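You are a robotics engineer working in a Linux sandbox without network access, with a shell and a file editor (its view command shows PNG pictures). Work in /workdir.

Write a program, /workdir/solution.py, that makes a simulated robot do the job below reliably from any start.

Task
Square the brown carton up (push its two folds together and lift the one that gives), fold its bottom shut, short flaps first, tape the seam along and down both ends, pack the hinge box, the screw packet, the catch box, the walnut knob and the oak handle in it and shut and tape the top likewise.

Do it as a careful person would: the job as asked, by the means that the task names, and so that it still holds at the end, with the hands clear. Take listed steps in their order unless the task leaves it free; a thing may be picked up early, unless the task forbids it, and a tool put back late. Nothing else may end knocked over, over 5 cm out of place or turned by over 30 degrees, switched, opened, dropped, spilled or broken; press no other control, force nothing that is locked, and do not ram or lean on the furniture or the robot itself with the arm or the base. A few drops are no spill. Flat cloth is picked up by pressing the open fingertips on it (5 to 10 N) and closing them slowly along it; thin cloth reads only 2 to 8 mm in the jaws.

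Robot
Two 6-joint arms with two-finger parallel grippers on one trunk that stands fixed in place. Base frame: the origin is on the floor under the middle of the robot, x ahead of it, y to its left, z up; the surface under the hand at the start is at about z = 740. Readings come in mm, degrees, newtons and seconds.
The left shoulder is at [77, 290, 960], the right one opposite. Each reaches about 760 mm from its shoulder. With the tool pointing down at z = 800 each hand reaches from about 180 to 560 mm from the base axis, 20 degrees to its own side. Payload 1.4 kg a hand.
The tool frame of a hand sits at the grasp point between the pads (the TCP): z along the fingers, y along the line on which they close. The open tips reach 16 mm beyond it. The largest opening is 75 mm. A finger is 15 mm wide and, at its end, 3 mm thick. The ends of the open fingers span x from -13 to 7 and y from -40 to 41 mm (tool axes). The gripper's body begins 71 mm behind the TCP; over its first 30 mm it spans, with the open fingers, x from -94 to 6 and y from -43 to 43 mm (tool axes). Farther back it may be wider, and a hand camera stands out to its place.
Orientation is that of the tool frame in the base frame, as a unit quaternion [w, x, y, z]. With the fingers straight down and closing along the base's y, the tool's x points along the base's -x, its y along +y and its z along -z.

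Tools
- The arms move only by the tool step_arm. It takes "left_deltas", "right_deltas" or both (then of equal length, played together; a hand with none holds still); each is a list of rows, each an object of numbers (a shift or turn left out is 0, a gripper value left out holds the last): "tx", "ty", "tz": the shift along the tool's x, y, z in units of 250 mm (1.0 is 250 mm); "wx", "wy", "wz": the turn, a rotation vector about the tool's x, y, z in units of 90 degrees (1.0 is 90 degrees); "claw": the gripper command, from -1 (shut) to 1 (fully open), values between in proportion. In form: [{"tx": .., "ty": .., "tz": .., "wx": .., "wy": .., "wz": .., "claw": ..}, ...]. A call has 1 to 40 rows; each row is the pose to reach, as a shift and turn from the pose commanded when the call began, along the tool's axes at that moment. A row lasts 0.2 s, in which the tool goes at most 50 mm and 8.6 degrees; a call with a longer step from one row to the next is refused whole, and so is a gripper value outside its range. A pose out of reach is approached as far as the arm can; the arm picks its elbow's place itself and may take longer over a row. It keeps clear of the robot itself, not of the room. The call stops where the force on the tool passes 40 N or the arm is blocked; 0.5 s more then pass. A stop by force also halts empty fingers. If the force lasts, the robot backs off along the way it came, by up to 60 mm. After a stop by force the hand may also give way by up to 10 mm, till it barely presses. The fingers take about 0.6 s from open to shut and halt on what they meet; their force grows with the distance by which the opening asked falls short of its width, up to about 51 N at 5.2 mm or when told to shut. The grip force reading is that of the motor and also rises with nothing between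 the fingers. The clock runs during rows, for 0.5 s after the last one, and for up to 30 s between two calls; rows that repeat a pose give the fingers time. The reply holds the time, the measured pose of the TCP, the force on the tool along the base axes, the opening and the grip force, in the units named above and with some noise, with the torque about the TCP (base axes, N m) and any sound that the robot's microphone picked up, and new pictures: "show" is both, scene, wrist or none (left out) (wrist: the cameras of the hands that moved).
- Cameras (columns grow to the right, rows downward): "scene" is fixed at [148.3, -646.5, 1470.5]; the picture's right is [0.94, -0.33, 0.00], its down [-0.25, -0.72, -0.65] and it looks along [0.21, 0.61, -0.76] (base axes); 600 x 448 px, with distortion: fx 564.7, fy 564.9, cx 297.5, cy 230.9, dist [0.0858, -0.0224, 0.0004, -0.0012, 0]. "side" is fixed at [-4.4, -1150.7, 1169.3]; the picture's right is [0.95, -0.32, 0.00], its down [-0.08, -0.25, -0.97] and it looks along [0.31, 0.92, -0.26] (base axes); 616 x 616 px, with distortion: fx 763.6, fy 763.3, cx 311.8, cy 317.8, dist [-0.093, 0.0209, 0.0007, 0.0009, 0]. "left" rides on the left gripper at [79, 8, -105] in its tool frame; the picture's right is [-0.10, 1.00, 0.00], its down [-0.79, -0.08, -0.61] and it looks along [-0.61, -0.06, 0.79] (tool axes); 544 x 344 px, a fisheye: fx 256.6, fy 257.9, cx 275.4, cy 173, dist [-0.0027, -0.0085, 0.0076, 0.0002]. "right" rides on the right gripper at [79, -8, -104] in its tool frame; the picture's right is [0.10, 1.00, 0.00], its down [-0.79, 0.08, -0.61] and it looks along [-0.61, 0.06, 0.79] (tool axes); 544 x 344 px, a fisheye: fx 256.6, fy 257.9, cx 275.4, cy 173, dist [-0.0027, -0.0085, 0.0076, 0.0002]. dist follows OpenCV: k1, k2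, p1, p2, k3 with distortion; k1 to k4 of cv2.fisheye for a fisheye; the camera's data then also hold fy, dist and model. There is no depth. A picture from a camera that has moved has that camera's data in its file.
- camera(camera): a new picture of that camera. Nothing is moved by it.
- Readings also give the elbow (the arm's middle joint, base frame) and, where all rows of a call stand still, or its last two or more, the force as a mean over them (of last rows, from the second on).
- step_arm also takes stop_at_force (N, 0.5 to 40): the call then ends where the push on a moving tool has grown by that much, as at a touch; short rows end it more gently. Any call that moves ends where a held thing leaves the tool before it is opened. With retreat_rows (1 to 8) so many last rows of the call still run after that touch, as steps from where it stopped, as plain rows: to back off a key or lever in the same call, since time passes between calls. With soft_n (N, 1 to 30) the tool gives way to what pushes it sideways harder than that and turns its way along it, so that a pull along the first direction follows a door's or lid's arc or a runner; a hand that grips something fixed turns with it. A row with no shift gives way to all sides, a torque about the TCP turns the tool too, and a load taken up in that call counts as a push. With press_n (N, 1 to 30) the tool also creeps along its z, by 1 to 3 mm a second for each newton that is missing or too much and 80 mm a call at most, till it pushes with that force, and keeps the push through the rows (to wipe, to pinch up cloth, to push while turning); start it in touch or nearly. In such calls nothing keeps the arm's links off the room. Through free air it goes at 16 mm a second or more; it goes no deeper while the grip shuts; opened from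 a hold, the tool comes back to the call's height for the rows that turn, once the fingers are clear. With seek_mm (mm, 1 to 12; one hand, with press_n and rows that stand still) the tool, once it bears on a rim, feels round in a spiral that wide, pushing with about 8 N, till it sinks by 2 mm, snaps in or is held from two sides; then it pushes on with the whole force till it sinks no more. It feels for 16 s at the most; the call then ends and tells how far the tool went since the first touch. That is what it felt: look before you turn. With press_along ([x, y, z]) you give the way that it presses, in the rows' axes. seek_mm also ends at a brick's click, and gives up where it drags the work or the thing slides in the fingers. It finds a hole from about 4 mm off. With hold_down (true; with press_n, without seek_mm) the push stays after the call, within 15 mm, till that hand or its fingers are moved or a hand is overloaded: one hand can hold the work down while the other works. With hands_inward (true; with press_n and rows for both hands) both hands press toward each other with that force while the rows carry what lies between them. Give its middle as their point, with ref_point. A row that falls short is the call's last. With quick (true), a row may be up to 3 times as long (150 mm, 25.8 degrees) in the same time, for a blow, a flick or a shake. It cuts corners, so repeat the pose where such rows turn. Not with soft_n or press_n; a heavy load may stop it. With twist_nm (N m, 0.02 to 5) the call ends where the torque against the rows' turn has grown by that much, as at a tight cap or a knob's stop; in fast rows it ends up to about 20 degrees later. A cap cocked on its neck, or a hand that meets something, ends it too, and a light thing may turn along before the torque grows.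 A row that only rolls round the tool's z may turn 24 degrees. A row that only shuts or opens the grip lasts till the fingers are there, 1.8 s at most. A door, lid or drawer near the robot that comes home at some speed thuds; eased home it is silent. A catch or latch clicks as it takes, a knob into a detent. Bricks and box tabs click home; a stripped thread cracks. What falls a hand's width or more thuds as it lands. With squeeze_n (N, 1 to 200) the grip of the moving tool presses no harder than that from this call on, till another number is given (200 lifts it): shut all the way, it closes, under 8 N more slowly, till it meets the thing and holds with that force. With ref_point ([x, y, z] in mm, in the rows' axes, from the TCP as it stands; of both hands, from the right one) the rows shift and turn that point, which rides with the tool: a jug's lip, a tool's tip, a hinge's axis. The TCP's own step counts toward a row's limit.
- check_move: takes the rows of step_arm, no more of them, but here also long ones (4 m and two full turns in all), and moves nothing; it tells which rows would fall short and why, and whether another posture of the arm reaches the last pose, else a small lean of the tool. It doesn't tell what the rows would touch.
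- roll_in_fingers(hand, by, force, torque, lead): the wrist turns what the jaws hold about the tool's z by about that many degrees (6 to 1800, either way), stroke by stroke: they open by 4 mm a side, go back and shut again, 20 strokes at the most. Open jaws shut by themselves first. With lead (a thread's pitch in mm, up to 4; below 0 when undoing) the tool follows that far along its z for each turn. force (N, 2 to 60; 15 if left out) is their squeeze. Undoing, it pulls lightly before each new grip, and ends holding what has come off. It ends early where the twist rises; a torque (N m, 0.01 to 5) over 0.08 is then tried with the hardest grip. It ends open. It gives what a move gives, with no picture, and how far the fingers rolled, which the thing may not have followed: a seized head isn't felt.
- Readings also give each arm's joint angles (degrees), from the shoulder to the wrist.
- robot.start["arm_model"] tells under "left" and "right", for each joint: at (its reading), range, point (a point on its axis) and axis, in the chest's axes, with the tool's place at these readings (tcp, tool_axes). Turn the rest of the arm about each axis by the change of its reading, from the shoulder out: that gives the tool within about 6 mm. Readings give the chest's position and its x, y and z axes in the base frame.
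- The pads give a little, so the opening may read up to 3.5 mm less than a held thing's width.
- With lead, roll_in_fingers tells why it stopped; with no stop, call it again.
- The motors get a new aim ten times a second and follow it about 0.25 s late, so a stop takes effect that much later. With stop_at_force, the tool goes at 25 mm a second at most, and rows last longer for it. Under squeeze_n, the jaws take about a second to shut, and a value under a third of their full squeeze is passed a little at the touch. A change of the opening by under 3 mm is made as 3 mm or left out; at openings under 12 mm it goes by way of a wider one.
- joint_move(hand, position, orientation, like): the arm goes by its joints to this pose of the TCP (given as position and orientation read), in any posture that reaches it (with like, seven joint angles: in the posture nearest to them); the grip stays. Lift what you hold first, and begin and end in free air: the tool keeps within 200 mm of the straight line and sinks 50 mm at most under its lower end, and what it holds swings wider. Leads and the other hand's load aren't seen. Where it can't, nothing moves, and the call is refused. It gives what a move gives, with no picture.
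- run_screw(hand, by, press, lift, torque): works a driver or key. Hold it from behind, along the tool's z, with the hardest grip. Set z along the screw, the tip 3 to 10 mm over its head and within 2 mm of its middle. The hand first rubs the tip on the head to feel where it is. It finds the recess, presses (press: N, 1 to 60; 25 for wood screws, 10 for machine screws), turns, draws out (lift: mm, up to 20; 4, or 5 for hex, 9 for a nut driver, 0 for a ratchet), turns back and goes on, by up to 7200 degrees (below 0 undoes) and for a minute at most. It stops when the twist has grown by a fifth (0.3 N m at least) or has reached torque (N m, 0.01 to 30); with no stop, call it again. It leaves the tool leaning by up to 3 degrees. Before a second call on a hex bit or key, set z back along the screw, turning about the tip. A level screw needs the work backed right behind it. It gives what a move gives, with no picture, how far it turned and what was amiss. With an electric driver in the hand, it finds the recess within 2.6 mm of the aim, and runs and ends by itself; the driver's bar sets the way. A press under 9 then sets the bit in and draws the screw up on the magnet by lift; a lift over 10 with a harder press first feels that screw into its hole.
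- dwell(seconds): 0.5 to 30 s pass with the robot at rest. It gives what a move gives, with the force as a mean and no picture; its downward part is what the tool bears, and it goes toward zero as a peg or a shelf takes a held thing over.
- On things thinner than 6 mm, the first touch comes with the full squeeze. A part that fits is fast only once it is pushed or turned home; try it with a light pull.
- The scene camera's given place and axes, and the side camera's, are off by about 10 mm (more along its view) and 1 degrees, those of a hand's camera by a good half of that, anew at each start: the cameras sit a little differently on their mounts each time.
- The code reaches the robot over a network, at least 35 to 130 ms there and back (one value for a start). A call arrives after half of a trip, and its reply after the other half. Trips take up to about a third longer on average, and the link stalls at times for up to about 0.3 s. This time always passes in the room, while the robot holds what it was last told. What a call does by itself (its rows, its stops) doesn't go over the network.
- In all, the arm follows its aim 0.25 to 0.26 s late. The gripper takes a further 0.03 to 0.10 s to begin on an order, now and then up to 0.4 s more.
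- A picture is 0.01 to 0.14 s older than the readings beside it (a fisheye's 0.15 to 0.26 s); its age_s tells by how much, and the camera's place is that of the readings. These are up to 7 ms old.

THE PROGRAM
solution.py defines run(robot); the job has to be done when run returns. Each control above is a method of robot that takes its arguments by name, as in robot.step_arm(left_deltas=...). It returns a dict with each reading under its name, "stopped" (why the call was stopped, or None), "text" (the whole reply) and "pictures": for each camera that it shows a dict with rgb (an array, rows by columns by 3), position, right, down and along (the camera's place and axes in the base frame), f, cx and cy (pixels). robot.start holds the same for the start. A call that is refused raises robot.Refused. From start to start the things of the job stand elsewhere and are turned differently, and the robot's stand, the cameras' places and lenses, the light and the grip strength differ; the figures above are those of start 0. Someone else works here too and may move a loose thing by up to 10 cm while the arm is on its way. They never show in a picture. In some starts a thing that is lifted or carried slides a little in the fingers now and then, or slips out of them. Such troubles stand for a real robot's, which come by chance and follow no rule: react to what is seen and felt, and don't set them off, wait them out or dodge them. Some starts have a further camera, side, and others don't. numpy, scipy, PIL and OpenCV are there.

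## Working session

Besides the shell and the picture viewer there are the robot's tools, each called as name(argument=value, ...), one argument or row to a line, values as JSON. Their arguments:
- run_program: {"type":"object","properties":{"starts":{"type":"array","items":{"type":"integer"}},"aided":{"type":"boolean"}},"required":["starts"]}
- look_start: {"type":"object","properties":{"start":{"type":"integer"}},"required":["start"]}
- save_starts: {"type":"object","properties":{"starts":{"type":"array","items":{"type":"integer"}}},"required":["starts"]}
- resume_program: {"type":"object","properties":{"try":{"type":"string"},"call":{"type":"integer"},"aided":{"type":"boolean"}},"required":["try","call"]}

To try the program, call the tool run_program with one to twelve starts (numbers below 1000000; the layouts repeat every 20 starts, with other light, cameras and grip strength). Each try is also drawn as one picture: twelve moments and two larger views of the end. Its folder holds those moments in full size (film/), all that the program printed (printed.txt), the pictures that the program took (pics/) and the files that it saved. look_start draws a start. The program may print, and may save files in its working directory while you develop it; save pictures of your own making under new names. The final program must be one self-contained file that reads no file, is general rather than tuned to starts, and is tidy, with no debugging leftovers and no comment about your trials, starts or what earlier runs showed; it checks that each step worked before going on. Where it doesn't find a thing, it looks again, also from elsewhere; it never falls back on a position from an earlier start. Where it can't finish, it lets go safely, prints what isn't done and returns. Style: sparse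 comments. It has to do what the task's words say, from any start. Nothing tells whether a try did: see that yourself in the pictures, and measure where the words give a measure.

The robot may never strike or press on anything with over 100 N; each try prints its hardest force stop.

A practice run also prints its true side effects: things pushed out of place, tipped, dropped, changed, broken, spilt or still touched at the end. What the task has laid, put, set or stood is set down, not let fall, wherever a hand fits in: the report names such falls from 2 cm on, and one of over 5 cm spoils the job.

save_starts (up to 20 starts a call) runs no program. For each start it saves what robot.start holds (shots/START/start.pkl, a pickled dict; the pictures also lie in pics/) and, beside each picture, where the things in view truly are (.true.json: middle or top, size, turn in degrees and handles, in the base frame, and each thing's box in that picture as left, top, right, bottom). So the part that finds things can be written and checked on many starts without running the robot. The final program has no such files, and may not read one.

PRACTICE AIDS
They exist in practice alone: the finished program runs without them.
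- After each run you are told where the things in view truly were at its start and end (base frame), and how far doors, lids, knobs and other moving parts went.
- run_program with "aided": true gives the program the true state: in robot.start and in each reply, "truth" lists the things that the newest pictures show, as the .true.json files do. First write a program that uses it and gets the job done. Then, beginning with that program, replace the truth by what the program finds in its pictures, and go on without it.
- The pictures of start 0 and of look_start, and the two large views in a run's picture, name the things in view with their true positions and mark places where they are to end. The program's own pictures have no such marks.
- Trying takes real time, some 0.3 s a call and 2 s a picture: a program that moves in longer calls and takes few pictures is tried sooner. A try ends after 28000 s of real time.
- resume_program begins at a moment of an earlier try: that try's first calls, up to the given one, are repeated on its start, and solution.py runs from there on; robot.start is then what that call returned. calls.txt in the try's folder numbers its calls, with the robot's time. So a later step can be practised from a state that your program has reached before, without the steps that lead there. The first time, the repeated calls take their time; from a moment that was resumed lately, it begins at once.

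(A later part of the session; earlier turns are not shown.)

```bash
cd /workdir && cat src/10_geometry.py src/20_arm.py src/30_view.py
```

```text
"""Square a flat carton up, tape its bottom, pack five fittings and tape its top (mm, degrees, N)."""
import functools
import itertools
from typing import NamedTuple

import cv2
import numpy as np
from scipy.spatial.transform import Rotation

X, Y, Z = np.eye(3)
HANDS = ("left", "right")
TABLE = 740
CORNERS = np.array(list(itertools.product((0, 1), repeat=3)), float)
CUBE_FACES = np.array([[0, 1, 3, 2], [4, 5, 7, 6], [0, 1, 5, 4], [2, 3, 7, 6], [0, 2, 6, 4], [1, 3, 7, 5]])


class Failed(Exception):
    """A step did not work."""


def vec(*values):
    return np.array(values, float)


def norm(v):
    return np.linalg.norm(v, axis=-1)


def wrap(angle, period=360):
    return (angle + period / 2) % period - period / 2


def azimuth(v):
    return np.degrees(np.arctan2(v[1], v[0]))


def heading(angle):
    """Level unit vectors along an azimuth and to its left."""
    c, s = np.cos(np.radians(angle)), np.sin(np.radians(angle))
    return vec(c, s, 0), vec(-s, c, 0)


def turn(axis, angle):
    x, y, z = axis
    k = np.array([[0, -z, y], [z, 0, -x], [-y, x, 0]])
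    angle = np.radians(angle)
    return np.eye(3) + np.sin(angle) * k + (1 - np.cos(angle)) * k @ k


def turn_by(rotvec):
    angle = norm(rotvec)
    return turn(rotvec / angle, angle) if angle > 1e-9 else np.eye(3)


def lean(az, tilt, roll=0):
    """Tool axes with the fingers leaning from straight down toward an azimuth, camera underneath at roll 0."""
    return turn(Z, az) @ turn(Y, 180 - tilt) @ turn(Z, roll)


def block(x0, x1, y0, y1, z0, z1):
    return (vec(x0, y0, z0) + CORNERS * vec(x1 - x0, y1 - y0, z1 - z0))[CUBE_FACES]


# ---------------------------------------------------------------- arm kinematics

SHOULDER = {"left": vec(60, 300, 960), "right": vec(60, -300, 960)}
UPPER, FORE, WRIST, FORE_BEND = 264, 252.2, 74, 13.76
GRASP_POINT = vec(44, 0, 166.3)
TIP = 16
LIMITS = np.array([[-140, -88, 22, -88, -88, -118], [140, 118, 175, 88, 88, 118]], float)
FLANGE = np.array([[0, 0, 1], [0, 1, 0], [-1, 0, 0]], float)


def chain(hand, q):
    """TCP, tool axes, and a point on each joint's axis with its direction."""
    out, side = heading(q[0])
    angles = np.radians([q[1], q[1] + q[2] - FORE_BEND, q[1] + q[2] + q[3]])
    links = vec(UPPER, FORE, WRIST)[:, None] * (np.sin(angles)[:, None] * out + np.cos(angles)[:, None] * Z)
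    points = SHOULDER[hand] + np.cumsum([0 * out, 20 * out, *links, 0 * out], axis=0)
    pitched = turn(Z, q[0]) @ turn(Y, q[1] + q[2] + q[3] - 90)
    R = pitched @ turn(Z, q[4]) @ turn(X, q[5]) @ FLANGE
    return points[4] + R @ GRASP_POINT, R, points, np.array([Z, side, side, side, pitched[:, 2], R[:, 2]])


def forward(hand, q):
    return chain(hand, q)[:2]


def inverse(hand, p, R):
    """Joint angles for a pose; beyond reach the elbow angle runs on below its limit."""
    w = p - R @ GRASP_POINT - SHOULDER[hand]
    az = azimuth(w)
    m = turn(Z, -az) @ R @ FLANGE.T
    pitch = np.arctan2(-m[2, 0], m[0, 0])
    r, z = np.hypot(w[0], w[1]) - 20 - WRIST * np.cos(pitch), w[2] + WRIST * np.sin(pitch)
    excess = max(0, np.hypot(r, z) - (UPPER + FORE - 1))
    d = max(np.hypot(r, z) - excess, 20)
    lift = np.degrees(np.arctan2(r, z) - np.arccos((UPPER ** 2 + d * d - FORE ** 2) / (2 * UPPER * d)))
    elbow = 180 + FORE_BEND - np.degrees(np.arccos((UPPER ** 2 + FORE ** 2 - d * d) / (2 * UPPER * FORE)))
    return vec(az, lift, elbow - excess, wrap(np.degrees(pitch) + 90 - lift - elbow),
               np.degrees(np.arcsin(np.clip(m[1, 0], -1, 1))), np.degrees(np.arctan2(-m[1, 2], m[1, 1])))


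def joint_margin(q):
    return min((q - LIMITS[0]).min(), (LIMITS[1] - q).min())


FINGER_BALLS = np.array([[0, 2, 12, 4], [-5, 4, -10, 9], [-15, 7, -34, 14], [-48, 5, -48, 12], [-4, 13, -61, 10],
                         [-80, 6, -66, 13]], float)
HAND_BALLS = np.array([[-12, 26, -88, 17], [-12, -26, -88, 17], [-75, 26, -88, 17], [-75, -26, -88, 17],
                       [-40, 0, -130, 30], [82, 0, -114, 17]], float)
ARM_RADII = vec(35, 37, 52, 35, 35, 35, 55, 42, 42, 42, 55, 50)
BALL_RADII = np.r_[FINGER_BALLS[:, 3], FINGER_BALLS[:, 3], HAND_BALLS[:, 3], ARM_RADII]


def balls(hand, q, opening):
    """Centres of spheres that cover an arm, from the fingertips to its foot."""
    p, R, points, axes = chain(hand, q)
    finger = FINGER_BALLS[:, :3] + opening / 2 * Y
    t = vec(0, 0.25, 0.5, 0.75)[:, None]
    return np.vstack([p + np.vstack([finger, finger * (1, -1, 1), HAND_BALLS[:, :3]]) @ R.T,
                      points[4] + 10 * axes[4], points[4] + 66 * axes[4], points[3] + t * (points[2] - points[3]),
                      points[2] + t * (points[1] - points[2]), points[1], points[0] - 60 * Z])


SERVO_GIVE = np.degrees(1 / vec(320, 380, 330, 13.5, 13.5, 11))
GEAR_GIVE = vec(0.04, 0.04, 0.06, 0.3, 0.3, 0.3)
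GEAR_PLAY = vec(0.08, 0, 0, 0.1, 0.1, 0.1)


def torques(hand, q, point, force):
    _, _, points, axes = chain(hand, q)
    return np.cross(axes, point - points) @ force / 1000


def sag(hand, q, outer=0):
    """How far the joints yield beyond their encoders to the arm's weight and to outer torques."""
    _, R, points, axes = chain(hand, q)
    centres = np.array([(points[1] + points[2]) / 2, (points[2] + points[3]) / 2, (points[3] + points[4]) / 2,
                        points[4] + 20 * R[:, 2], points[4] + R @ vec(10, 0, 80)])
    weights = np.triu(np.ones((6, 5)), -1) * vec(12, 9, 4.5, 4, 7)
    moments = np.einsum("jm,jmk->jk", weights, centres - points[:, None]) / 1000
    torque = outer + axes[:, 1] * moments[:, 0] - axes[:, 0] * moments[:, 1]
    return GEAR_GIVE * torque + GEAR_PLAY * np.tanh(torque / 0.1)


# ---------------------------------------------------------------- pictures

def project(lens, pose, points):
    """Pixels of base-frame points; those outside the field go far off the picture."""
    x, y, z = np.moveaxis((points - pose[0]) @ pose[1], -1, 0)
    k = lens["dist"]
    if lens["model"] == "fisheye":
        r = np.hypot(x, y) + 1e-9
        t = np.arctan2(r, z)
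        s = t * np.polyval([*k[3::-1], 1], t * t) / r
        u, v, seen = x * s, y * s, t < 1.4
    else:
        a, b = x / np.maximum(z, 1), y / np.maximum(z, 1)
        r2 = a * a + b * b
        s = 1 + r2 * (k[0] + r2 * (k[1] + r2 * k[4]))
        u = a * s + 2 * k[2] * a * b + k[3] * (r2 + 2 * a * a)
        v = b * s + 2 * k[3] * a * b + k[2] * (r2 + 2 * b * b)
        seen = r2 < 1.2
    return np.where(seen[..., None], np.stack([lens["f"] * u + lens["cx"], lens["fy"] * v + lens["cy"]], -1), -1e4)


def rays(lens, pose, pixels):
    m = (np.asarray(pixels, float) - (lens["cx"], lens["cy"])) / (lens["f"], lens["fy"])
    k = lens["dist"]
    fisheye = lens["model"] == "fisheye"
    r = t = norm(m)[..., None] + 1e-9
    for _ in range(5):
        t = r / np.polyval([*k[3::-1], 1] if fisheye else [k[4], k[1], k[0], 1], t * t)
    t = t if fisheye else np.arctan(t)
    return np.concatenate([m / r * np.sin(t), np.cos(t)], -1) @ pose[1].T


def sample(image, pixels, border=0):
    uv = np.float32(pixels).reshape(-1, pixels.shape[-2], 2)
    values = cv2.remap(image, uv[..., 0], uv[..., 1], cv2.INTER_LINEAR, borderValue=border)
    return values.reshape(pixels.shape[:-1] + image.shape[2:])


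def rim_points(faces, count):
    """Points along each side of each face."""
    t = np.arange(count)[:, None] / count
    return faces[:, :, None] * (1 - t) + np.roll(faces, -1, 1)[:, :, None] * t


def silhouette(lens, pose, faces):
    mask = np.zeros(lens["rgb"].shape[:2], np.uint8)
    for outline in project(lens, pose, rim_points(faces, 6)).reshape(len(faces), -1, 2):
        outline = outline[outline[:, 0] > -1e3]
        if len(outline) > 2:
            cv2.fillPoly(mask, [np.int32(outline * 8)], 1, shift=3)
    return mask


@functools.lru_cache
def home_error(hand, *offsets):
    home = inverse(hand, SHOULDER[hand] * (0, 0.5, 1) + 320 * X, lean(0, 0))
    return forward(hand, home + offsets)[0] - forward(hand, home)[0]


class Calibration:
    """Errors of both arms (joint zeros, place, camera mount) and of the fixed camera, with their certainty."""

    ARM_SPREAD = [0.5, 0.5, 0.5, 2.5, 2.5, 1.5, 5, 5, 5, 0.4, 0.4, 0.4]
    PART = {"left": slice(0, 12), "right": slice(12, 24), "scene": slice(24, 30)}

    def __init__(self):
        self.spread = np.r_[self.ARM_SPREAD, self.ARM_SPREAD, 8, 8, 15, 0.8, 0.8, 0.8]
        self.values = np.zeros(30)
        self.mount = {hand: np.zeros(3) for hand in HANDS}

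    def arm(self, hand, change=0):
        """Joint offsets and base shift; the readings are nearly right in place at the home pose."""
        x = self.values[self.PART[hand]] + change
        return x[:6], x[6:9] - home_error(hand, *x[:6])

    def camera(self, view, change=0, slack=0):
        x = self.values[self.PART[view.name]] + change
        if view.name == "scene":
            return view.place + view.axes @ x[:3], view.axes @ turn_by(x[3:])
        offsets, shift = self.arm(view.name, change)
        p, R = forward(view.name, view.joints[view.name] + offsets + view.slack + slack)
        tilt = R @ turn_by(x[9:])
        return p + shift + TIP * R[:, 2] + tilt @ (view.place + self.mount[view.name] - TIP * Z), tilt @ view.axes


FINGER_HULL = np.array([[5, 0, 16], [-3, 0, 16], [5, 3, 16], [7, 0, -71], [7, 22, -50], [7, 22, -71], [-94, 0, -65]])
PLATFORM_TOP = np.array([[[160, -480, 860], [160, 480, 860], [-60, 480, 860], [-60, -480, 860]]], float)


class View:
    """A picture with the arms' state when it was taken. A hand camera's place is kept in tool axes."""

    def __init__(self, name, lens, joints, openings, calibration):
        self.name, self.lens, self.openings, self.calibration = name, lens, openings, calibration
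        self.joints = {hand: q + sag(hand, q) for hand, q in joints.items()}
        self.place = np.array(lens["position"], float)
        self.axes = Rotation.from_matrix(np.transpose([lens["right"], lens["down"], lens["along"]])).as_matrix()
        self.slack = np.zeros(6)
        if name in HANDS:
            p, R = forward(name, joints[name])
            self.place, self.axes = R.T @ (self.place - p), R.T @ self.axes
        self.mask_robot()
        self.tones, self.headroom = self.even_out()

    @property
    def pose(self):
        return self.calibration.camera(self)

    def mask_robot(self):
        pose, lens = self.pose, self.lens
        hidden = silhouette(lens, pose, PLATFORM_TOP)
        for hand in HANDS:
            offsets, shift = self.calibration.arm(hand)
            centres = balls(hand, self.joints[hand] + offsets, self.openings[hand]) + shift
            sizes = 1.15 * lens["f"] * (BALL_RADII + 6) / np.maximum(norm(centres - pose[0]), 40)
            first = -len(ARM_RADII) if hand == self.name else 0
            for (u, v), size in zip(project(lens, pose, centres)[first:], sizes[first:]):
                cv2.circle(hidden, (int(u), int(v)), int(size), 1, -1)
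        if self.name in HANDS:
            mount = self.calibration.mount[self.name]
            rows, columns = np.indices(hidden.shape)
            own = np.uint8((rows > lens["cy"] + 0.36 * lens["f"])
                           | (np.hypot(columns - lens["cx"], rows - lens["cy"]) > 1.08 * lens["f"]))
            for side in (1, -1):
                finger = (FINGER_HULL + self.openings[self.name] / 2 * Y) * (1, side, 1)
                pixels = project(lens, (self.place + mount, self.axes), finger)
                cv2.fillConvexPoly(own, cv2.convexHull(np.int32(pixels)), 1)
            hidden |= cv2.dilate(own, np.ones((11, 11) if mount.any() else (35, 35), np.uint8))
        self.clear = 1 - hidden

    def even_out(self):
        """Log colours relative to the bare table, freed of vignetting, and the room left up to white."""
        rgb = cv2.GaussianBlur(np.float32(self.lens["rgb"]), (0, 0), 0.7) + 8
        rows, columns = np.indices(rgb.shape[:2], np.float32)
        r2 = ((columns - self.lens["cx"]) ** 2 + (rows - self.lens["cy"]) ** 2) / self.lens["f"] ** 2
        tones = np.log(rgb)
        if self.name in HANDS:
            inner, outer = (np.percentile(tones[ring, 0], 99.5) for ring in (r2 < 0.3, abs(r2 - 0.9) < 0.15))
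            tones += np.float32(np.clip((inner - outer) / 0.7, 0, 0.3)) * r2[..., None]
        spots = np.stack(np.meshgrid(np.arange(230, 600, 12.0), np.arange(-600, 350, 12.0), [TABLE]), -1).reshape(-1, 3)
        pixels = project(self.lens, self.pose, spots)
        colours = sample(tones, pixels)[sample(np.float32(self.clear), pixels) > 0.99]
        grey = np.log(vec(108, 105, 103))
        if len(colours) > 20:
            warmth = colours[:, 0] - colours[:, 2] + (colours[:, 1] > np.log(228))
            grey = np.median(colours[warmth <= np.percentile(warmth, 40)], axis=0)
        return tones - np.float32(grey), np.clip(np.log(255) - grey[0], 0.28, 1)

    def cue(self, kind):
        """How much each pixel looks like a kind of surface, 0 to 1; NaN where the robot is in the way."""
        r, g, b = np.moveaxis(self.tones, -1, 0)
        warm, light = (r - b) / (0.2 + 0.5 * self.headroom), r / self.headroom
        value = {"card": lambda: 0.8 * (np.maximum(warm, 0) + np.clip(light, -0.3, 1)),
                 "blue": lambda: -1.2 * warm,
                 "white": lambda: 1.3 * np.minimum(r, b) / self.headroom - np.maximum(warm - 0.25, 0),
                 "warm": lambda: np.minimum(1.2 * warm + 0.5 * np.minimum(light, 3 * warm), 1.5 + 4 * r),
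                 "walnut": lambda: np.minimum((r - g) / 0.22, 1.3 - 3 * light)}[kind]()
        return np.where(self.clear, np.clip(value, 0, 1), np.nan).astype(np.float32)


def find_mount(views):
    """How far a hand's camera sits off its given place, from both fingertips seen before the carton."""
    view = views[0]
    nominal = (view.place, view.axes)
    tips = np.array([[5, side * (view.openings[view.name] / 2 + 1.8), TIP] for side in (-1, 1)])
    seen = []
    for u, v in np.int32(project(view.lens, nominal, tips)):
        patches = [np.float32(other.lens["rgb"][v - 32:v + 33, u - 32:u + 33]) @ vec(1.5, 0, -0.5) for other in views]
        level = np.max([patch / np.percentile(patch, 70) for patch in patches], axis=0)
        labels = cv2.connectedComponents(np.uint8(level < 0.8))[1]
        rows, columns = np.nonzero(labels == np.bincount(labels[-1], labels[-1] > 0).argmax())
        if rows.min() == 0:
            raise Failed("the fingertips were not found in the hand camera")
        seen.append((u - 32 + columns[rows <= rows.min() + 2].mean(), v - 32 + rows.min()))
    shift = np.zeros(3)
    for _ in range(3):
        miss, slope = slopes(lambda d: (project(view.lens, nominal, tips - shift - d) - seen).ravel(), 3)
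        shift -= np.linalg.solve(slope.T @ slope + np.eye(3) / 25, slope.T @ miss + shift / 25)
    return shift
```

```bash
cd /workdir && cat src/40_fit.py src/45_shapes.py src/50_rig.py
```

```text
# ---------------------------------------------------------------- fitting shapes to outlines

SLACK_SPREAD = vec(0.12, 0.05, 0.05, 0.25, 0.25, 0.5)
BLOOM = 0.3


def outline(view, pose, faces, count):
    """Which rim points of the faces lie on their common outline, with pixels and outward normals."""
    points = rim_points(faces, count)[:, :, 1:]
    sides = (np.roll(faces, -1, 1) - faces)[:, :, None]
    pixels = project(view.lens, pose, points).reshape(-1, 2)
    along = project(view.lens, pose, points + 0.01 * sides).reshape(-1, 2) - pixels
    normals = along[:, ::-1] * (1, -1) / (norm(along)[:, None] + 1e-9)
    mask = np.float32(silhouette(view.lens, pose, faces))
    step = sample(mask, pixels - 2.2 * normals, np.nan) - sample(mask, pixels + 2.2 * normals, np.nan)
    index = np.flatnonzero(abs(step) > 0.8)
    return index, pixels[index], (normals * np.sign(step)[:, None])[index]


def rim_of(faces, count):
    return rim_points(faces, count)[:, :, 1:].reshape(-1, 3)


def search(shape, state, views, cues, span, step, turns=(0,), count=5):
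    """The shift and turn of a shape (x, y, yaw, ...) that best sets it off from its background, and that contrast."""
    line = np.arange(-(span // step), span // step + 1) * step
    shifts = np.stack(np.meshgrid(line, line, [0.0]), -1).reshape(-1, 1, 3)
    best = (np.array(state, float), -1)
    poses = [view.pose for view in views]
    for angle in turns:
        trial = np.array(state, float)
        trial[2] += angle
        faces = shape(trial)
        total, seen, wanted = np.zeros(len(shifts)), 0, 1
        for view, pose, cue in zip(views, poses, cues):
            index, pixels, normals = outline(view, pose, faces, count)
            if len(index) < 4:
                continue
            points = rim_of(faces, count)[index]
            out = rays(view.lens, pose, pixels + normals) - rays(view.lens, pose, pixels)
            out *= max(step, 3) / norm(out)[:, None]
            inner, outer = (sample(cue, project(view.lens, pose, points + side * out + shifts), np.nan)
                            for side in (-1, 1))
            total += np.nansum(inner - outer, axis=1)
            seen, wanted = seen + np.isfinite(inner - outer).sum(axis=1), wanted + len(index)
        score = total / np.maximum(seen, 0.7 * wanted)
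        if score.max() > best[1]:
            trial[:2] += shifts[score.argmax(), 0, :2]
            best = (trial, score.max())
    return best


def edges(view, cue, faces, count, reach):
    """Where the cue drops across the outline: rim point numbers, pixels, normals, and how many were looked for."""
    index, pixels, normals = outline(view, view.pose, faces, count)
    if not len(index):
        return index, pixels, normals, 0
    steps = np.arange(-reach - 1.5, reach + 1.6, 0.5)
    profile = sample(cue, pixels[:, None] + steps[:, None] * normals[:, None], np.nan)
    steps = steps[3:-3]
    drop = profile[:, :-6] - profile[:, 6:]
    visible = np.isfinite(drop[:, abs(steps) <= 3]).all(axis=1)
    drop = np.nan_to_num(drop) * (1 - 0.3 * (steps / reach) ** 2)
    peak = drop.max(axis=1, keepdims=True)
    weight = np.maximum(drop - 0.6 * peak, 0) * (abs(steps - steps[drop.argmax(axis=1)][:, None]) < 2.6) + 1e-9
    found = pixels + normals * (weight @ steps / weight.sum(axis=1) - BLOOM)[:, None]
    good = visible & (peak[:, 0] > 0.18)
    return index[good], found[good], normals[good], visible.sum()


def slopes(function, size, step=0.02):
    value = function(np.zeros(size))
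    return value, np.array([(function(step * unit) - value) / step for unit in np.eye(size)]).T


def fit(shape, state, spread, views, cues, reaches=(8, 6, 4, 3, 3), count=12, starts=None, calibrate=False):
    """Least squares of a shape's state on its outlines; gives it with the share of the outline that agrees."""
    prior, state = np.array(state, float), np.array(state, float)
    calibration, size = views[0].calibration, len(prior)
    spreads = np.r_[spread, calibration.spread, np.tile(SLACK_SPREAD, len(views))]
    for view in views:
        view.slack = np.zeros(6)
    for reach in reaches:
        offset = np.r_[state - prior, calibration.values * calibrate, np.ravel([view.slack for view in views])]
        normal, gradient = np.diag(spreads ** -2.0), offset / spreads ** 2
        agreeing = wanted = 0
        for number, (view, cue) in enumerate(zip(views, cues)):
            index, found, normals, visible = edges(view, cue, shape(starts[number] if starts else state), count, reach)
            wanted += visible
            if len(index) < 4:
                continue
            pose, points = view.pose, rim_of(shape(state), count)[index]

            def misses(pose, points):
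                return ((project(view.lens, pose, points) - found) * normals).sum(axis=1)

            jacobian = np.zeros((len(index), len(spreads)))
            miss, jacobian[:, :size] = slopes(lambda d: misses(pose, rim_of(shape(state + d), count)[index]), size)
            if calibrate:
                part = jacobian[:, size:][:, calibration.PART[view.name]]
                part[:] = slopes(lambda d: misses(calibration.camera(view, d), points), part.shape[1])[1]
            if view.name in HANDS:
                part = jacobian[:, size + len(calibration.values) + 6 * number:][:, :6]
                part[:] = slopes(lambda d: misses(calibration.camera(view, slack=d), points), 6)[1]
            weight = 3 / count / (1 + (miss / (60 if starts else reach / 3)) ** 2)
            normal += jacobian.T @ (jacobian * weight[:, None])
            gradient += jacobian.T @ (weight * miss)
            agreeing += (abs(miss) < 2).sum()
        change = -np.linalg.solve(normal, gradient)
        state += change[:size]
        calibration.values += change[size:][:len(calibration.values)]
        for view, slack in zip(views, change[-6 * len(views):].reshape(-1, 6)):
            view.slack = view.slack + slack
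        starts = None
    return state, agreeing / max(wanted, 2 * count)


# ---------------------------------------------------------------- the things of the job

def placed(state, points):
    """Points given about a thing's foot, in the base frame."""
    return np.asarray(points, float) @ turn(Z, state[2]).T + vec(state[0], state[1], TABLE)


def flat_shape(state):
    """The flat carton's four panels, about the middle of the long wall that lies on the table."""
    panels = (-94, 7.5, 36, 11.5, 112), (36, 11.5, 224, 11.5, 114), (-94, 0.5, 94, 0.5, 114), (94, 0.5, 224, 4, 112)
    return placed(state, [[[x0, -y, z0], [x1, -y, z1], [x1, y, z1], [x0, y, z0]] for x0, z0, x1, z1, y in panels])


HALF_LENGTH, HALF_WIDTH, WALL, FLAP = 95, 65, 97, 65


class Form(NamedTuple):
    """How the squared carton rests: with its other end open or shut, standing or lying with the worked end in front."""

    rim: float
    lying: bool

    def shape(self, state):
        """State: x, y and yaw, skew, and the angles of the worked end's flaps (long, short, long, short)."""
        ring = np.array([[-1, -1, 0], [1, -1, 0], [1, 1, 0], [-1, 1, 0]]) @ np.array(
            [HALF_LENGTH * X, HALF_WIDTH * heading(90 + state[3])[0], Z])
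        faces = [ring] if self.rim < WALL + FLAP else []
        for a, b, angle in zip(ring, np.roll(ring, -1, 0), state[4:]):
            along, top = (b - a) / norm(b - a), self.rim * Z
            c, d, flap = a + 2 * along + top, b - 2 * along + top, turn(along, -angle) @ (FLAP * Z)
            faces += [[a, b, b + top, a + top], [c, d, d + flap, c + flap]]
        if self.lying:
            faces = (faces - (self.rim - WALL / 2) * Z) @ turn(X, -90) + ring[2, 1] * Z
        return placed(state, faces)


SLEEVE, INVERTED = Form(WALL + FLAP, True), Form(WALL + FLAP, False)
ON_ITS_SIDE, UPRIGHT = Form(WALL + 2, True), Form(WALL + 2, False)


def drum(x, y, radius, z0, z1):
    ring = np.array([vec(x, y, 0) + radius * heading(30 * i)[0] for i in range(13)])
    sides = [[a + z0 * Z, b + z0 * Z, b + z1 * Z, a + z1 * Z] for a, b in zip(ring, ring[1:])]
    return np.array(sides + [ring[[i, i + 1, 10 - i, 11 - i]] + z1 * Z for i in range(5)])


def gun_shape(state):
    """The blue parts of the tape gun lying on its side: the handle and the hub of the roll."""
    return placed(state, np.vstack([block(-152, -29, -28, -6, 13, 45), drum(30, 12, 35, 54, 55)[12:]]))


def placard_shape(state):
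    return placed(state, [[[-210, 0, 0], [210, 0, 0], [210, 96, 265], [-210, 96, 265]]])


class Fitting(NamedTuple):
    name: str
    size: tuple
    cue: str

    @property
    def turns(self):
        return (0,) if self.size[0] == self.size[1] else range(0, 180, 10)

    def shape(self, state):
        """State: x, y, yaw and the height of its foot above the table."""
        length, width, height = self.size
        if length == width:
            faces = np.vstack([drum(0, 0, 19, 20, 32), drum(0, 0, 13, 0, 6)[:12]])
        else:
            faces = block(-length / 2, length / 2, -width / 2, width / 2, 0, height)
        return placed(state, faces + state[3] * Z)


FITTINGS = (Fitting("screw packet", (56, 40, 30), "warm"), Fitting("hinge box", (80, 42, 26), "blue"),
            Fitting("walnut knob", (38, 38, 34), "walnut"), Fitting("catch box", (60, 32, 22), "white"),
            Fitting("oak handle", (90, 18, 25), "warm"))


def solid(state, x0, x1, y0, y1, z0, z1, tilt=0):
    """An obstacle: a box about a thing's foot, as centre, axes and half sizes."""
    axes = turn(Z, state[2]) @ turn(X, tilt)
    return placed(state, 0 * Z) + axes @ vec(x0 + x1, y0 + y1, z0 + z1) / 2, axes, vec(x1 - x0, y1 - y0, z1 - z0) / 2


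def distances(points, solids):
    """Signed distance from each point to the nearest of the solids."""
    centres, axes, halves = (np.array(part) for part in zip(*solids))
    beyond = abs((points - centres[:, None]) @ axes) - halves[:, None]
    return (norm(np.maximum(beyond, 0)) + np.minimum(beyond.max(axis=2), 0)).min(axis=0)


def bounds(state, faces, margin=0):
    points = (faces.reshape(-1, 3) - placed(state, 0 * Z)) @ turn(Z, state[2])
    return solid(state, *np.c_[points.min(axis=0) - margin, points.max(axis=0) + margin].ravel())


def gun_solids(state):
    return [solid(state, -154, -20, -30, -4, 0, 47), solid(state, -20, 80, -38, 62, 0, 58),
            solid(state, 60, 154, -63, 0, 0, 58)]


# ---------------------------------------------------------------- moving the arms

class Aim(NamedTuple):
    """Where a point of the tool (the fingertips, or `at` in tool axes) truly is to be, and how hard it pushes."""

    point: np.ndarray
    axes: np.ndarray
    opening: float
    push: np.ndarray = np.zeros(3)
    at: np.ndarray = TIP * Z

    @property
    def tcp(self):
        return self.point - self.axes @ self.at

    def moved(self, shift):
        return self._replace(point=self.point + shift, push=0 * Z)

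    def backed(self, distance):
        return self.moved(-distance * self.axes[:, 2])


def turn_between(a, b):
    return np.degrees(Rotation.from_matrix(b @ a.T).as_rotvec())


class Rig:
    """The two arms, commanded in true coordinates and kept clear of known obstacles."""

    def __init__(self, robot):
        self.robot = robot
        self.calibration = Calibration()
        self.pose, self.joints, self.opening, self.force = {}, {}, {}, {}
        self.read(robot.start)
        self.command = dict(self.pose)
        self.asked = dict(self.opening)
        self.last = dict.fromkeys(HANDS)
        self.load = dict.fromkeys(HANDS)
        self.adrift = set()
        self.random = np.random.default_rng(0)
        self.room = {"table": [solid(0 * Z, -2e3, 2e3, -2e3, 2e3, -500, 0)],
                     "body": [solid(0 * Z, -300, 169, -500, 500, -500, 126), solid(0 * Z, -70, -20, -25, 25, 0, 900)]}

    def read(self, reply):
        for hand in HANDS:
            if hand + "_position" in reply:
                w, *xyz = reply[hand + "_orientation"]
                self.pose[hand] = vec(*reply[hand + "_position"]), Rotation.from_quat([*xyz, w]).as_matrix()
                self.joints[hand] = inverse(hand, *self.pose[hand])
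                self.opening[hand] = reply[hand + "_opening"]
                self.force[hand] = vec(*reply[hand + "_wrist_force"])

    def look(self, name, lens=None):
        lens = lens or self.robot.camera(camera=name)["pictures"][name]
        return View(name, lens, self.joints, dict(self.opening), self.calibration)

    def wait(self, seconds):
        self.read(self.robot.dwell(seconds=seconds))

    def posture(self, hand, aim):
        return inverse(hand, aim.tcp - self.calibration.arm(hand)[1], aim.axes)

    def aim_at(self, hand, q, opening):
        p, R = forward(hand, q)
        return Aim(p + self.calibration.arm(hand)[1] + TIP * R[:, 2], R, opening)

    def where(self, hand, at=TIP * Z):
        """The hand's true pose, from the readings."""
        q = self.joints[hand]
        lag = q - inverse(hand, *self.command[hand])
        outer = np.sign(lag) * np.maximum(abs(lag) - 0.3, 0) / SERVO_GIVE
        aim = self.aim_at(hand, q + self.calibration.arm(hand)[0] + sag(hand, q, outer), self.asked[hand])
        return aim._replace(point=aim.tcp + aim.axes @ at, at=at)

    def servo_angles(self, hand, aim, load):
        """The joint angles to ask for so that the soft arm ends at the aim."""
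        q = self.posture(hand, aim)
        outer = torques(hand, q, aim.point, -aim.push) if aim.push.any() else 0
        if load:
            outer = outer + torques(hand, q, aim.tcp + aim.axes @ load[1], -load[0] * Z)
        return q - self.calibration.arm(hand)[0] - sag(hand, q, outer) - SERVO_GIVE * outer

    def order(self, hand, aim):
        q = self.servo_angles(hand, aim, self.load[hand])
        if joint_margin(q) < -4:
            raise Failed(f"a pose is out of the {hand} arm's reach")
        return forward(hand, np.clip(q, LIMITS[0] + 4.2, LIMITS[1] - 4.2))

    def glide(self, step=12, spin=5, rest=2, squeeze=None, **paths):
        """Move one or both hands straight from aim to aim, in step with each other; gives the replies' text."""
        paths = {hand: [path] if isinstance(path, Aim) else path for hand, path in paths.items()}
        tracks = {hand: [] for hand in paths}
        now = {hand: self.last[hand] or self.where(hand) for hand in paths}
        for leg in zip(*paths.values()):
            rows = 1
            for hand, aim in zip(paths, leg):
                (p0, R0), (p1, R1) = (tracks[hand] or [self.command[hand]])[-1][:2], self.order(hand, aim)
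                rows = max(rows, int(np.ceil(max(norm(p1 - p0) / step, norm(turn_between(R0, R1)) / spin))))
            for hand, aim in zip(paths, leg):
                old = now[hand]
                start, swing = old.tcp + old.axes @ aim.at, turn_between(old.axes, aim.axes)
                for t in np.arange(1, rows + 1) / rows:
                    between = aim._replace(point=start + t * (aim.point - start), axes=turn_by(t * swing) @ old.axes,
                                           push=old.push + t * (aim.push - old.push))
                    tracks[hand].append((*self.order(hand, between), aim.opening))
                now[hand] = aim
        self.last.update(now)
        return self.play({hand: track + track[-1:] * rest for hand, track in tracks.items()}, squeeze)

    def play(self, tracks, squeeze=None):
        text = ""
        for first in range(0, max(map(len, tracks.values())), 40):
            arguments = {"squeeze_n": squeeze} if squeeze else {}
            for hand, track in tracks.items():
                p0, R0 = self.command[hand]
                rows = [np.r_[R0.T @ (p - p0) / 250, R0.T @ turn_between(R0, R) / 90, np.clip(width / 37.5 - 1, -1, 1)]
                        for p, R, width in track[first:first + 40]]
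                arguments[hand + "_deltas"] = [dict(zip("tx ty tz wx wy wz claw".split(), row.tolist())) for row in rows]
            try:
                reply = self.robot.step_arm(**arguments)
            except self.robot.Refused as refusal:
                self.last.update(dict.fromkeys(tracks))
                raise Failed(f"a move was refused: {refusal}") from None
            self.read(reply)
            text += reply["text"]
            for hand, track in tracks.items():
                *self.command[hand], self.asked[hand] = track[:first + 40][-1]
            if reply["stopped"] or "short by" in reply["text"]:
                for hand in tracks:
                    self.command[hand], self.last[hand] = self.pose[hand], None
                    self.adrift.add(hand)
                raise Failed(f"a move ended early: {reply['stopped'] or 'out of reach'}")
        return text

    def grip(self, hand, opening, squeeze=None):
        self.glide(rest=4, squeeze=squeeze, **{hand: (self.last[hand] or self.where(hand))._replace(opening=opening)})
        return self.opening[hand]

    def settle(self, force=3, **aims):
        """Lower the hands till they bear on something; gives the aims at those heights."""
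        for _ in range(8):
            self.glide(step=5, **{hand: aim._replace(push=-force * Z) for hand, aim in aims.items()})
            drops = {hand: aim.point[2] - self.where(hand, aim.at).point[2] for hand, aim in aims.items()}
            aims = {hand: aim.moved(-drops[hand] * Z) for hand, aim in aims.items()}
            if max(drops.values()) < 1:
                return aims
        raise Failed("no surface was felt")

    def spheres(self, hand, q, opening, load=None):
        centres, radii = balls(hand, q, opening), BALL_RADII
        if load:
            p, R = forward(hand, q)
            centres, radii = np.vstack([p + load[2][:, :3] @ R.T, centres]), np.r_[load[2][:, 3], radii]
        return centres + self.calibration.arm(hand)[1], radii

    def obstacles(self, *without):
        return [part for name, parts in self.room.items() if name not in without for part in parts]

    def clearance(self, hand, q, opening, solids, load=None, other=None):
        centres, radii = self.spheres(hand, q, opening, load)
        own = norm(centres[:-10, None] - centres[-5:]) - radii[:-10, None] - radii[-5:]
        gaps = distances(centres[:-3], solids)
        if other is not None:
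            gaps = np.minimum(gaps, (norm(centres[:-3, None] - other[0]) - other[1]).min(axis=1) - 6)
        return min((gaps - radii[:-3]).min(), own.min() + 6)

    def ease(self, hand, aim, solids, load=None, other=None):
        """Room to spare at an aim, in mm, a degree short of a joint's limit counting as 2 mm."""
        q = self.posture(hand, aim)
        spare = 2 * (joint_margin(self.servo_angles(hand, aim, load)) - 4)
        return spare if spare < -30 else min(spare, self.clearance(hand, q, aim.opening, solids, load, other))

    def other_arm(self, hand):
        other = HANDS[hand == "left"]
        return self.spheres(other, self.posture(other, self.where(other)), self.opening[other], self.load[other])

    def route(self, hand, goal, opening):
        """Joint waypoints to a posture that keep clear of the room and the other arm."""
        start, solids, other = self.posture(hand, self.where(hand)), self.obstacles(), self.other_arm(hand)
        lever = vec(8, 8, 7, 4, 4, 3)

        def gap(q):
            return self.clearance(hand, q, opening, solids, self.load[hand], other)

        ends = [(start, gap(start) - 2), (goal, gap(goal) - 2)]

        def free(a, b):
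            count = int(norm((b - a) * lever) / 14) + 2
            for t in self.random.permutation(np.arange(1, count + 1)) / count:
                q = a + t * (b - a)
                if gap(q) < min(16, *[room + 0.1 * norm((q - end) * lever) for end, room in ends]):
                    return False
            return True

        def nearby(q, reach):
            change = reach * (self.random.normal(size=6) * vec(1, 0.7, 0.7, 1, 1, 1) - vec(0, 1, 0.3, 0.5, 0, 0))
            return np.clip(q + change, LIMITS[0] + 10, LIMITS[1] - 10)

        if free(start, goal):
            return [start, goal]
        onward, back = [[start]], [[goal]]
        for attempt in range(900):
            grown, facing = (onward, back) if attempt % 2 else (back, onward)
            branch = grown[self.random.integers(len(grown)) if attempt > 120 else 0]
            q = nearby(branch[-1], min(3 + attempt / 8, self.random.uniform(4, 25)))
            if free(branch[-1], q):
                grown.append(branch + [q])
                for twig in sorted(facing, key=lambda twig: norm((twig[-1] - q) * lever))[:6]:
                    if free(q, twig[-1]):
                        way = grown[-1] + twig[::-1]
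                        return way if attempt % 2 else way[::-1]
        raise Failed(f"no clear way for the {hand} arm")

    def travel(self, **aims):
        """Take each hand through free air to its aim, one after the other."""
        for hand, aim in aims.items():
            way = self.route(hand, self.posture(hand, aim), max(aim.opening, self.opening[hand]))
            postures = [a + t * (b - a) for a, b in zip(way, way[1:])
                        for t in np.linspace(0, 1, int(abs(b - a).max() / 9) + 2)[1:]]
            path = [self.aim_at(hand, q, aim.opening) for q in postures[:-1]] + [aim]
            self.glide(step=30 if self.load[hand] else 42, spin=7.5, rest=3, **{hand: path})
            if hand in self.adrift:
                self.anchor(hand)

    def anchor(self, hand):
        """After a move that ended early, make the commanded pose known again."""
        p, R = self.command[hand]
        x, y, z, w = Rotation.from_matrix(R).as_quat().tolist()
        try:
            self.read(self.robot.joint_move(hand=hand, position=p.tolist(), orientation=[w, x, y, z]))
            self.adrift.discard(hand)
        except self.robot.Refused:
            pass
```

```bash
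cd /workdir && cat src/60_survey.py src/70_moves.py
```

```text
# ---------------------------------------------------------------- finding things

def cues_of(views, kind, ignoring=()):
    cues = [view.cue(kind) for view in views]
    for view, cue in zip(views, cues):
        for faces in ignoring:
            cue[cv2.dilate(silhouette(view.lens, view.pose, faces), np.ones((5, 5), np.uint8)) > 0] = np.nan
    return cues


def refine(shape, state, spread, views, cues):
    state = search(shape, state, views, cues, 12, 3, range(-9, 10, 3), 8)[0]
    return fit(shape, state, spread, views, cues, (6, 4, 3, 3))


def find_wall(views, carton, placard, nearest=520):
    """A point of the wall along the table's left end and the table's direction, from the light strip round its top."""
    grid = np.stack(np.meshgrid(np.arange(0, 1000, 4.0), np.arange(-800, 800, 4.0), [TABLE]), -1)[:, :, 0]
    cues = cues_of(views, "card", [flat_shape(carton), placard_shape(placard)])
    layers = np.array([sample(cue, project(view.lens, view.pose, grid), np.nan) for view, cue in zip(views, cues)])
    seen = np.isfinite(layers)
    ridges = [cv2.morphologyEx(np.nan_to_num(layer, nan=1), cv2.MORPH_TOPHAT, np.ones((7, 7))) for layer in layers]
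    ridge = (ridges * seen).sum(axis=0) / np.maximum(seen.sum(axis=0), 2)
    middle = placed(carton, 65 * X)
    spots, weights = grid[ridge > 0.05] - middle, np.minimum(ridge[ridge > 0.05], 0.25)

    def strongest(direction, least, most):
        votes, bins = np.histogram(spots @ direction, np.arange(least - 20, most, 4), weights=weights)
        votes = np.convolve(votes, [-1, -1, -1, 0, 2, 2, 2, 0, -1, -1, -1], "valid")
        return votes.max(), bins[votes.argmax() + 5] + 7

    yaw = max(placard[2] + np.arange(-11, 11, 0.5), key=lambda yaw: strongest(-heading(yaw)[1], 90, 450)[0]
              + strongest(-heading(yaw)[0], nearest, 850)[0])
    votes, distance = strongest(-heading(yaw)[0], nearest, 850)
    return np.r_[(middle - heading(yaw)[0] * (distance if votes > 35 else nearest))[:2], yaw]


class Survey:
    """Finds the things on the table and keeps the rig's obstacles up to date."""

    def __init__(self, rig):
        self.rig = rig
        self.first = {name: rig.look(name, rig.robot.start["pictures"][name]) for name in ("scene", "right", "left")}
        self.flat = self.placard = self.wall = self.gun = self.form = self.box = None
        self.fittings = {}

    @property
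    def carton(self):
        return self.form.shape(self.box) if self.form else flat_shape(self.flat)

    def outlooks(self, hand, target, ranges, ahead, room=25):
        """Postures from which the hand's camera looks down on a target, `ahead` mm beyond the fingertips."""
        rig, found, camera = self.rig, [], self.first[hand].place
        solids, other, az = rig.obstacles(), rig.other_arm(hand), azimuth(target - SHOULDER[hand])
        sight = (vec(ahead, 0, TIP) - camera) / norm(vec(ahead, 0, TIP) - camera)
        for distance, swing, tilt, roll in itertools.product(ranges, range(-100, 101, 25), (-30, -15, 0, 15, 35, 55),
                                                             (-90, -45, 0, 45, 90)):
            R = lean(az + swing, tilt, roll)
            q = rig.posture(hand, Aim(target, R, 75, at=camera + distance * sight))
            if (R @ sight)[2] < -0.5 and joint_margin(q) > 9 and rig.clearance(hand, q, 75, solids, other=other) > room:
                found.append((q, R @ sight))
        return found

    def visit(self, hand, q):
        self.rig.travel(**{hand: self.rig.aim_at(hand, q, 75)})
        return self.rig.look(hand)

    def overlook(self, hand, target, count=1, ranges=(300, 380), way=-Z):
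        """Pictures of a target from a near outlook along a way, then from others with a different line of sight."""
        options, views, sights = self.outlooks(hand, target, ranges, 40), [], []
        for _ in range(count if options else 0):
            here = self.rig.joints[hand]
            q, sight = min(options, key=lambda option: norm((option[0] - here) * vec(1, 1, 1, 0.7, 0.7, 0.5))
                           - 400 * option[1] @ way - 300 * min([0.45] + [norm(option[1] - old) for old in sights]))
            sights.append(sight)
            views.append(self.visit(hand, q))
        return views

    def park(self, hand):
        q = vec(-10, -8, 108, 70, 0, 0) if hand == "left" else vec(-60, -8, 108, 70, 0, 0)
        self.rig.travel(**{hand: self.rig.aim_at(hand, q, 75)})

    def calibrate(self):
        """Find the flat carton, and from its outline in many postures the errors of the arms and cameras."""
        rig, views = self.rig, list(self.first.values())
        cues = cues_of(views, "card")
        guess, contrast = search(flat_shape, (380, -120, -90), views[:2], cues[:2], 300, 20, range(-90, 90, 8))
        if contrast < 0.3:
            raise Failed("the flat carton was not found")
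        starts = [search(flat_shape, guess, [view], [cue], 70, 7, range(-12, 13, 3), 8)[0]
                  for view, cue in zip(views, cues)]
        self.flat = fit(flat_shape, guess, (50, 50, 20), views, cues, (12, 12, 10, 8, 6, 4, 3), 24, starts, True)[0]
        self.map_room(views)
        for hand, idle in (HANDS, HANDS[::-1]):
            self.park(idle)
            views += [rig.look(idle), rig.look("scene")]
            middle = placed(self.flat, 65 * X)
            visited = [self.first[hand].joints[hand]]
            for ahead, count in ((0, 3), (45, 5)):
                options = [q for q, _ in self.outlooks(hand, middle, (260, 340), ahead, 45)]
                tour = []
                for _ in range(count):
                    tour.append(max(options, key=lambda q: min(norm((q - old) * vec(2, 1, 1, 1, 1, 0.6))
                                                               for old in visited + tour)))
                visited += tour
                views += [self.visit(hand, q) for q in sorted(tour, key=lambda q: q[5] if ahead else -q[5])]
                if not ahead:
                    mount = find_mount(views[-count:])
            rig.calibration.mount[hand] = mount
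        for view in views:
            view.mask_robot()
        self.flat, agreement = fit(flat_shape, self.flat, (50, 50, 20), views, cues_of(views, "card"),
                                   (24, 20, 16, 12, 9, 6, 4, 3, 3), 24, calibrate=True)
        LOG("calibrated", self.flat, agreement, rig.calibration.values[[3, 4, 5, 15, 16, 17]], TRUE())
        rig.last = dict.fromkeys(HANDS)
        self.map_room(views)

    def map_room(self, views):
        cues = cues_of(views, "white", [self.carton])
        guess = np.r_[placed(self.flat, vec(65, 230, 0))[:2], self.flat[2]]
        placard = search(placard_shape, guess, views[:7], cues[:7], 210, 14, range(-40, 41, 4), 10)[0]
        self.placard = fit(placard_shape, placard, (20, 20, 5), views, cues, count=24)[0]
        self.wall = find_wall(views, self.flat, self.placard)
        LOG("room", self.placard, self.wall)
        self.rig.room.update(placard=[solid(self.placard, -212, 212, 0, 150, -20, 284, -20)],
                             wall=[solid(self.wall, -500, 0, -900, 900, 0, 900)],
                             carton=[bounds(self.flat, self.carton)])

    def card_cues(self, views):
        """The carton's colour where the bare table lies behind it."""
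        cues = cues_of(views, "card", [placard_shape(self.placard)])
        left_end = (placed(self.wall, 25 * X) - placed(self.placard, 0 * Z)) @ heading(self.wall[2])[0]
        top = np.array([[[x, y, 0], [x + 100, y, 0], [x + 100, y + 100, 0], [x, y + 100, 0]]
                        for x in left_end + np.arange(0, 1100, 100) for y in range(-490, 100, 100)])
        for view, cue in zip(views, cues):
            cue[silhouette(view.lens, view.pose, placed([*self.placard[:2], self.wall[2]], top)) == 0] = np.nan
        return cues

    def all_views(self, target, count=1):
        views = [view for hand in HANDS[::-1] for view in self.overlook(hand, target, count, (330, 400))]
        return views + [self.rig.look("scene")]

    def find_flat(self, views=None):
        for count in (1, 2):
            views = views or self.all_views(placed(self.flat, 65 * X), count)
            cues = self.card_cues(views)
            state = search(flat_shape, self.flat, views, cues, 130, 10, range(-40, 41, 4), 8)[0]
            state, agreement = refine(flat_shape, state, (20, 20, 10), views, cues)
            LOG("flat", state, agreement, TRUE())
            if agreement > 0.65:
                self.flat, self.form = state, None
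                self.rig.room["carton"] = [bounds(state, self.carton)]
                return state
            views = None
        raise Failed("the flat carton was not found")

    def expect(self, form, state, margin=25):
        self.form, self.box = form, np.array(state, float)
        self.rig.room["carton"] = [bounds(self.box, self.carton, margin)]

    def match_box(self, form, guess, views, span=130, flap_spread=12):
        cues = self.card_cues(views)
        state = search(form.shape, guess, views, cues, span, 10, range(-span // 4, span // 4 + 1, 4), 6)[0]
        return fit(form.shape, state, (20, 20, 10, 8, *[flap_spread] * 4), views, cues, (16, 14, 12, 9, 6, 4, 3, 3), 16)

    def find_box(self, form=None, guess=None):
        """Look at the squared carton from above with all cameras."""
        if form:
            self.expect(form, guess)
        views = []
        for count in (1, 2):
            views += self.all_views(placed(self.box, 90 * Z), count)
            state, agreement = self.match_box(self.form, self.box, views)
            LOG("box", state, agreement, BOX(), TRUE())
            if agreement > 0.6:
                self.expect(self.form, state, 4)
                return views
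        raise Failed("the carton does not rest as it should")

    def find_gun(self):
        """Look for the tape gun to the right of the carton, or where it lay before."""
        right, back = heading(self.wall[2])
        first = placed(self.flat, 65 * X) + 350 * right if self.gun is None else placed(self.gun, 0 * Z)
        for shift in (0 * Z, -120 * back, 150 * right, 150 * back):
            if self.match_gun(self.overlook("right", first + shift), first + shift, 200):
                return self.gun
        raise Failed("the tape gun was not found")

    def match_gun(self, views, near, span):
        cues = cues_of(views, "blue")
        state, contrast = search(gun_shape, np.r_[near[:2], 0], views, cues, span, 8, range(0, 360, 8))
        if contrast < 0.35:
            return False
        state, agreement = refine(gun_shape, state, (20, 20, 10), views, cues)
        LOG("gun", state, contrast, agreement, WHERE("blue tape gun"))
        if agreement > 0.5:
            self.gun, self.rig.room["gun"] = state, gun_solids(state)
        return agreement > 0.5

    def find_fittings(self, wanted):
        """Look to the left of the carton until all the wanted fittings are found; gives those that are not."""
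        right, back = heading(self.wall[2])
        target = placed(self.flat, 65 * X) + 70 * back
        target += right * ((placed(self.wall, 240 * X) - target) @ right)
        for shift in (0 * Z, -50 * back, 110 * back, 130 * right, -130 * back, -100 * right):
            if self.fittings:
                target = placed(np.mean(list(self.fittings.values()), axis=0), 0 * Z)
            views = self.overlook("left", target + shift, 1, (360, 440))
            wanted = [fitting for fitting in wanted if not self.match_fitting(fitting, views, target, 260)]
            if not wanted:
                break
        return wanted

    def match_fitting(self, fitting, views, near, span):
        cues = cues_of(views, fitting.cue, [self.carton, placard_shape(self.placard)])
        for _ in range(3):
            state, contrast = search(fitting.shape, np.r_[near[:2], 0, 8], views, cues, span, 6, fitting.turns)
            if contrast < 0.35:
                break
            state, agreement = refine(fitting.shape, state, (10, 10, 10, 2), views, cues)
            LOG(fitting.name, state, contrast, agreement, WHERE(fitting.name))
            if agreement > 0.75:
                self.fittings[fitting], self.rig.room[fitting] = state, [bounds(state, fitting.shape(state))]
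                return True
            for view, cue in zip(views, cues):
                cue[silhouette(view.lens, view.pose, fitting.shape(state)) > 0] = np.nan
        return False


# ---------------------------------------------------------------- hand poses about the carton

SIDE = {"left": 1, "right": -1}


class Folds(NamedTuple):
    """The hands at the two folds of the flat carton: how far each is swung, and where it feels the table."""

    flat: np.ndarray
    swing: dict
    floor: dict

    def aim(self, hand, along, up, tilt=42, push=0 * Z, opening=0):
        R = lean(self.flat[2] + 90 - 90 * SIDE[hand], tilt, -90 * SIDE[hand]) @ turn(Y, -self.swing[hand])
        lower_tip = placed(self.flat, vec(along, 0, self.floor[hand] + up))
        return Aim(lower_tip + R[:, 1] * np.sign(R[2, 1]) * opening / 2, R, opening, push)

    def squeeze(self, hand, angle, force, up=3, opening=0, radius=130, down=0):
        """The left hand stops its fold while the right one pushes toward it, the end wall raised by `angle`."""
        c, s, _ = heading(angle)[0]
        line = vec(189 + 130 * c, 0, 130 * s)
        push = turn(Z, self.flat[2]) @ line * force / norm(line)
        if hand == "left":
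            return self.aim(hand, -95, 0, push=push * (1, 1, 0) - (3 + force / 5) * Z)
        return self.aim(hand, 95 + radius * c, up + radius * s, np.interp(angle, (90, 140), (42, 20)),
                        -push - down * Z, opening)


class Box(NamedTuple):
    """The box with its worked end up. Its length runs from the left hand's end to the right hand's."""

    x: float
    y: float
    yaw: float
    rim: float

    def at(self, along, across, up):
        return placed(self, vec(along, across, self.rim + up))

    def way(self, along, across, up):
        return turn(Z, self.yaw) @ vec(along, across, up)

    def local(self, point):
        return (point - self.at(0, 0, 0)) @ turn(Z, self.yaw)

    def pinch(self, along, across, up, pitch, swing, opening=0):
        R = turn(Z, self.yaw + 90) @ turn(Y, -pitch) @ turn(X, -swing) @ lean(0, 0, 90)
        return Aim(self.at(along, across, up), R, opening, at=0 * Z)

    def end(self, hand, across, up, gap=0, force=0):
        """The shut fingertips against the hand's end wall."""
        point = self.at(-SIDE[hand] * (HALF_LENGTH + 1 + gap), across, up)
        az = azimuth(point - SHOULDER[hand])
        az += -22 if hand == "left" else np.clip(wrap(self.yaw + 180 - az), -68, 68)
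        return Aim(point, lean(az, 60), 0, self.way(SIDE[hand] * force, 0, 0))

    def short(self, hand, inside, up, opening=75, inward=0, down=0, across=0):
        """The leading finger `inside` mm in from the hand's end wall, the jaws closing along the box."""
        side = SIDE[hand]
        R = turn(self.way(0, 1, 0), -25) @ lean(self.yaw + 90, 10) if hand == "left" else lean(self.yaw + 90, 17)
        middle = self.at(side * (inside - 92.5), across - 16, up - 4) + side * opening / 2 * R[:, 1]
        return Aim(middle, R, opening, self.way(side * inward, 0, -down))

    def long(self, hand, across, up, inward=0, down=0):
        R, opening = (lean(self.yaw - 44, 58), 0) if hand == "left" else (lean(self.yaw + 90, 58), 75)
        return Aim(self.at(0, SIDE[hand] * across, up), R, opening, self.way(0, -SIDE[hand] * inward, -down))

    def straddle(self, up, down=0, opening=40, along=-62, across=0):
        return Aim(self.at(along, across, up), lean(self.yaw, 48), opening, -down * Z)

    def hold(self, across, up, down=0, along=45, swing=43):
        return Aim(self.at(along, across, up), lean(self.yaw - swing, 58), 0, -down * Z)

    def roll(self, grip, along, up, rise, push=0, down=0, across=0):
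        """The gun's roller at a place on the seam, its handle raised by `rise` degrees from the way it tapes."""
        gun = turn(Z, self.yaw) @ turn(Y, rise) @ turn(X, 90)
        return Aim(self.at(along, across, up), gun @ grip.axes, 0, self.way(push, 0, -down), grip.local(ROLLER))

    def inside(self, along, across, up, sway, opening=0):
        return Aim(self.at(along, across, up), turn(self.way(0, 1, 0), -sway) @ lean(self.yaw + 90, 12), opening,
                   at=0 * Z)


def both(pose, *steps):
    return {hand: [pose(hand, *step) for step in steps] for hand in HANDS}


class GunGrip(NamedTuple):
    """The tool's place and axes about the lying gun's foot."""

    point: np.ndarray
    axes: np.ndarray

    def local(self, points):
        return (points - self.point) @ self.axes

    def aim(self, state, up=0, opening=0):
        return Aim(placed(state, self.point + up * Z), turn(Z, state[2]) @ self.axes, opening, at=0 * Z)

    @property
    def load(self):
        return 4.5, self.local(vec(20, 0, 29)), np.c_[self.local(GUN_BALLS[:, :3]), GUN_BALLS[:, 3]]


GUN_BALLS = np.array([[-135, -17, 29, 20], [-100, -17, 29, 20], [30, -10, 29, 30], [30, 34, 29, 30], [52, 12, 29, 30],
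                      [8, 12, 29, 30], [90, -30, 29, 28], [128, -42, 29, 28]])
ROLLER = vec(138, -50, 29)
WORK_GRIP = GunGrip(vec(-58, -17, 25), lean(0, 16, 180))
```

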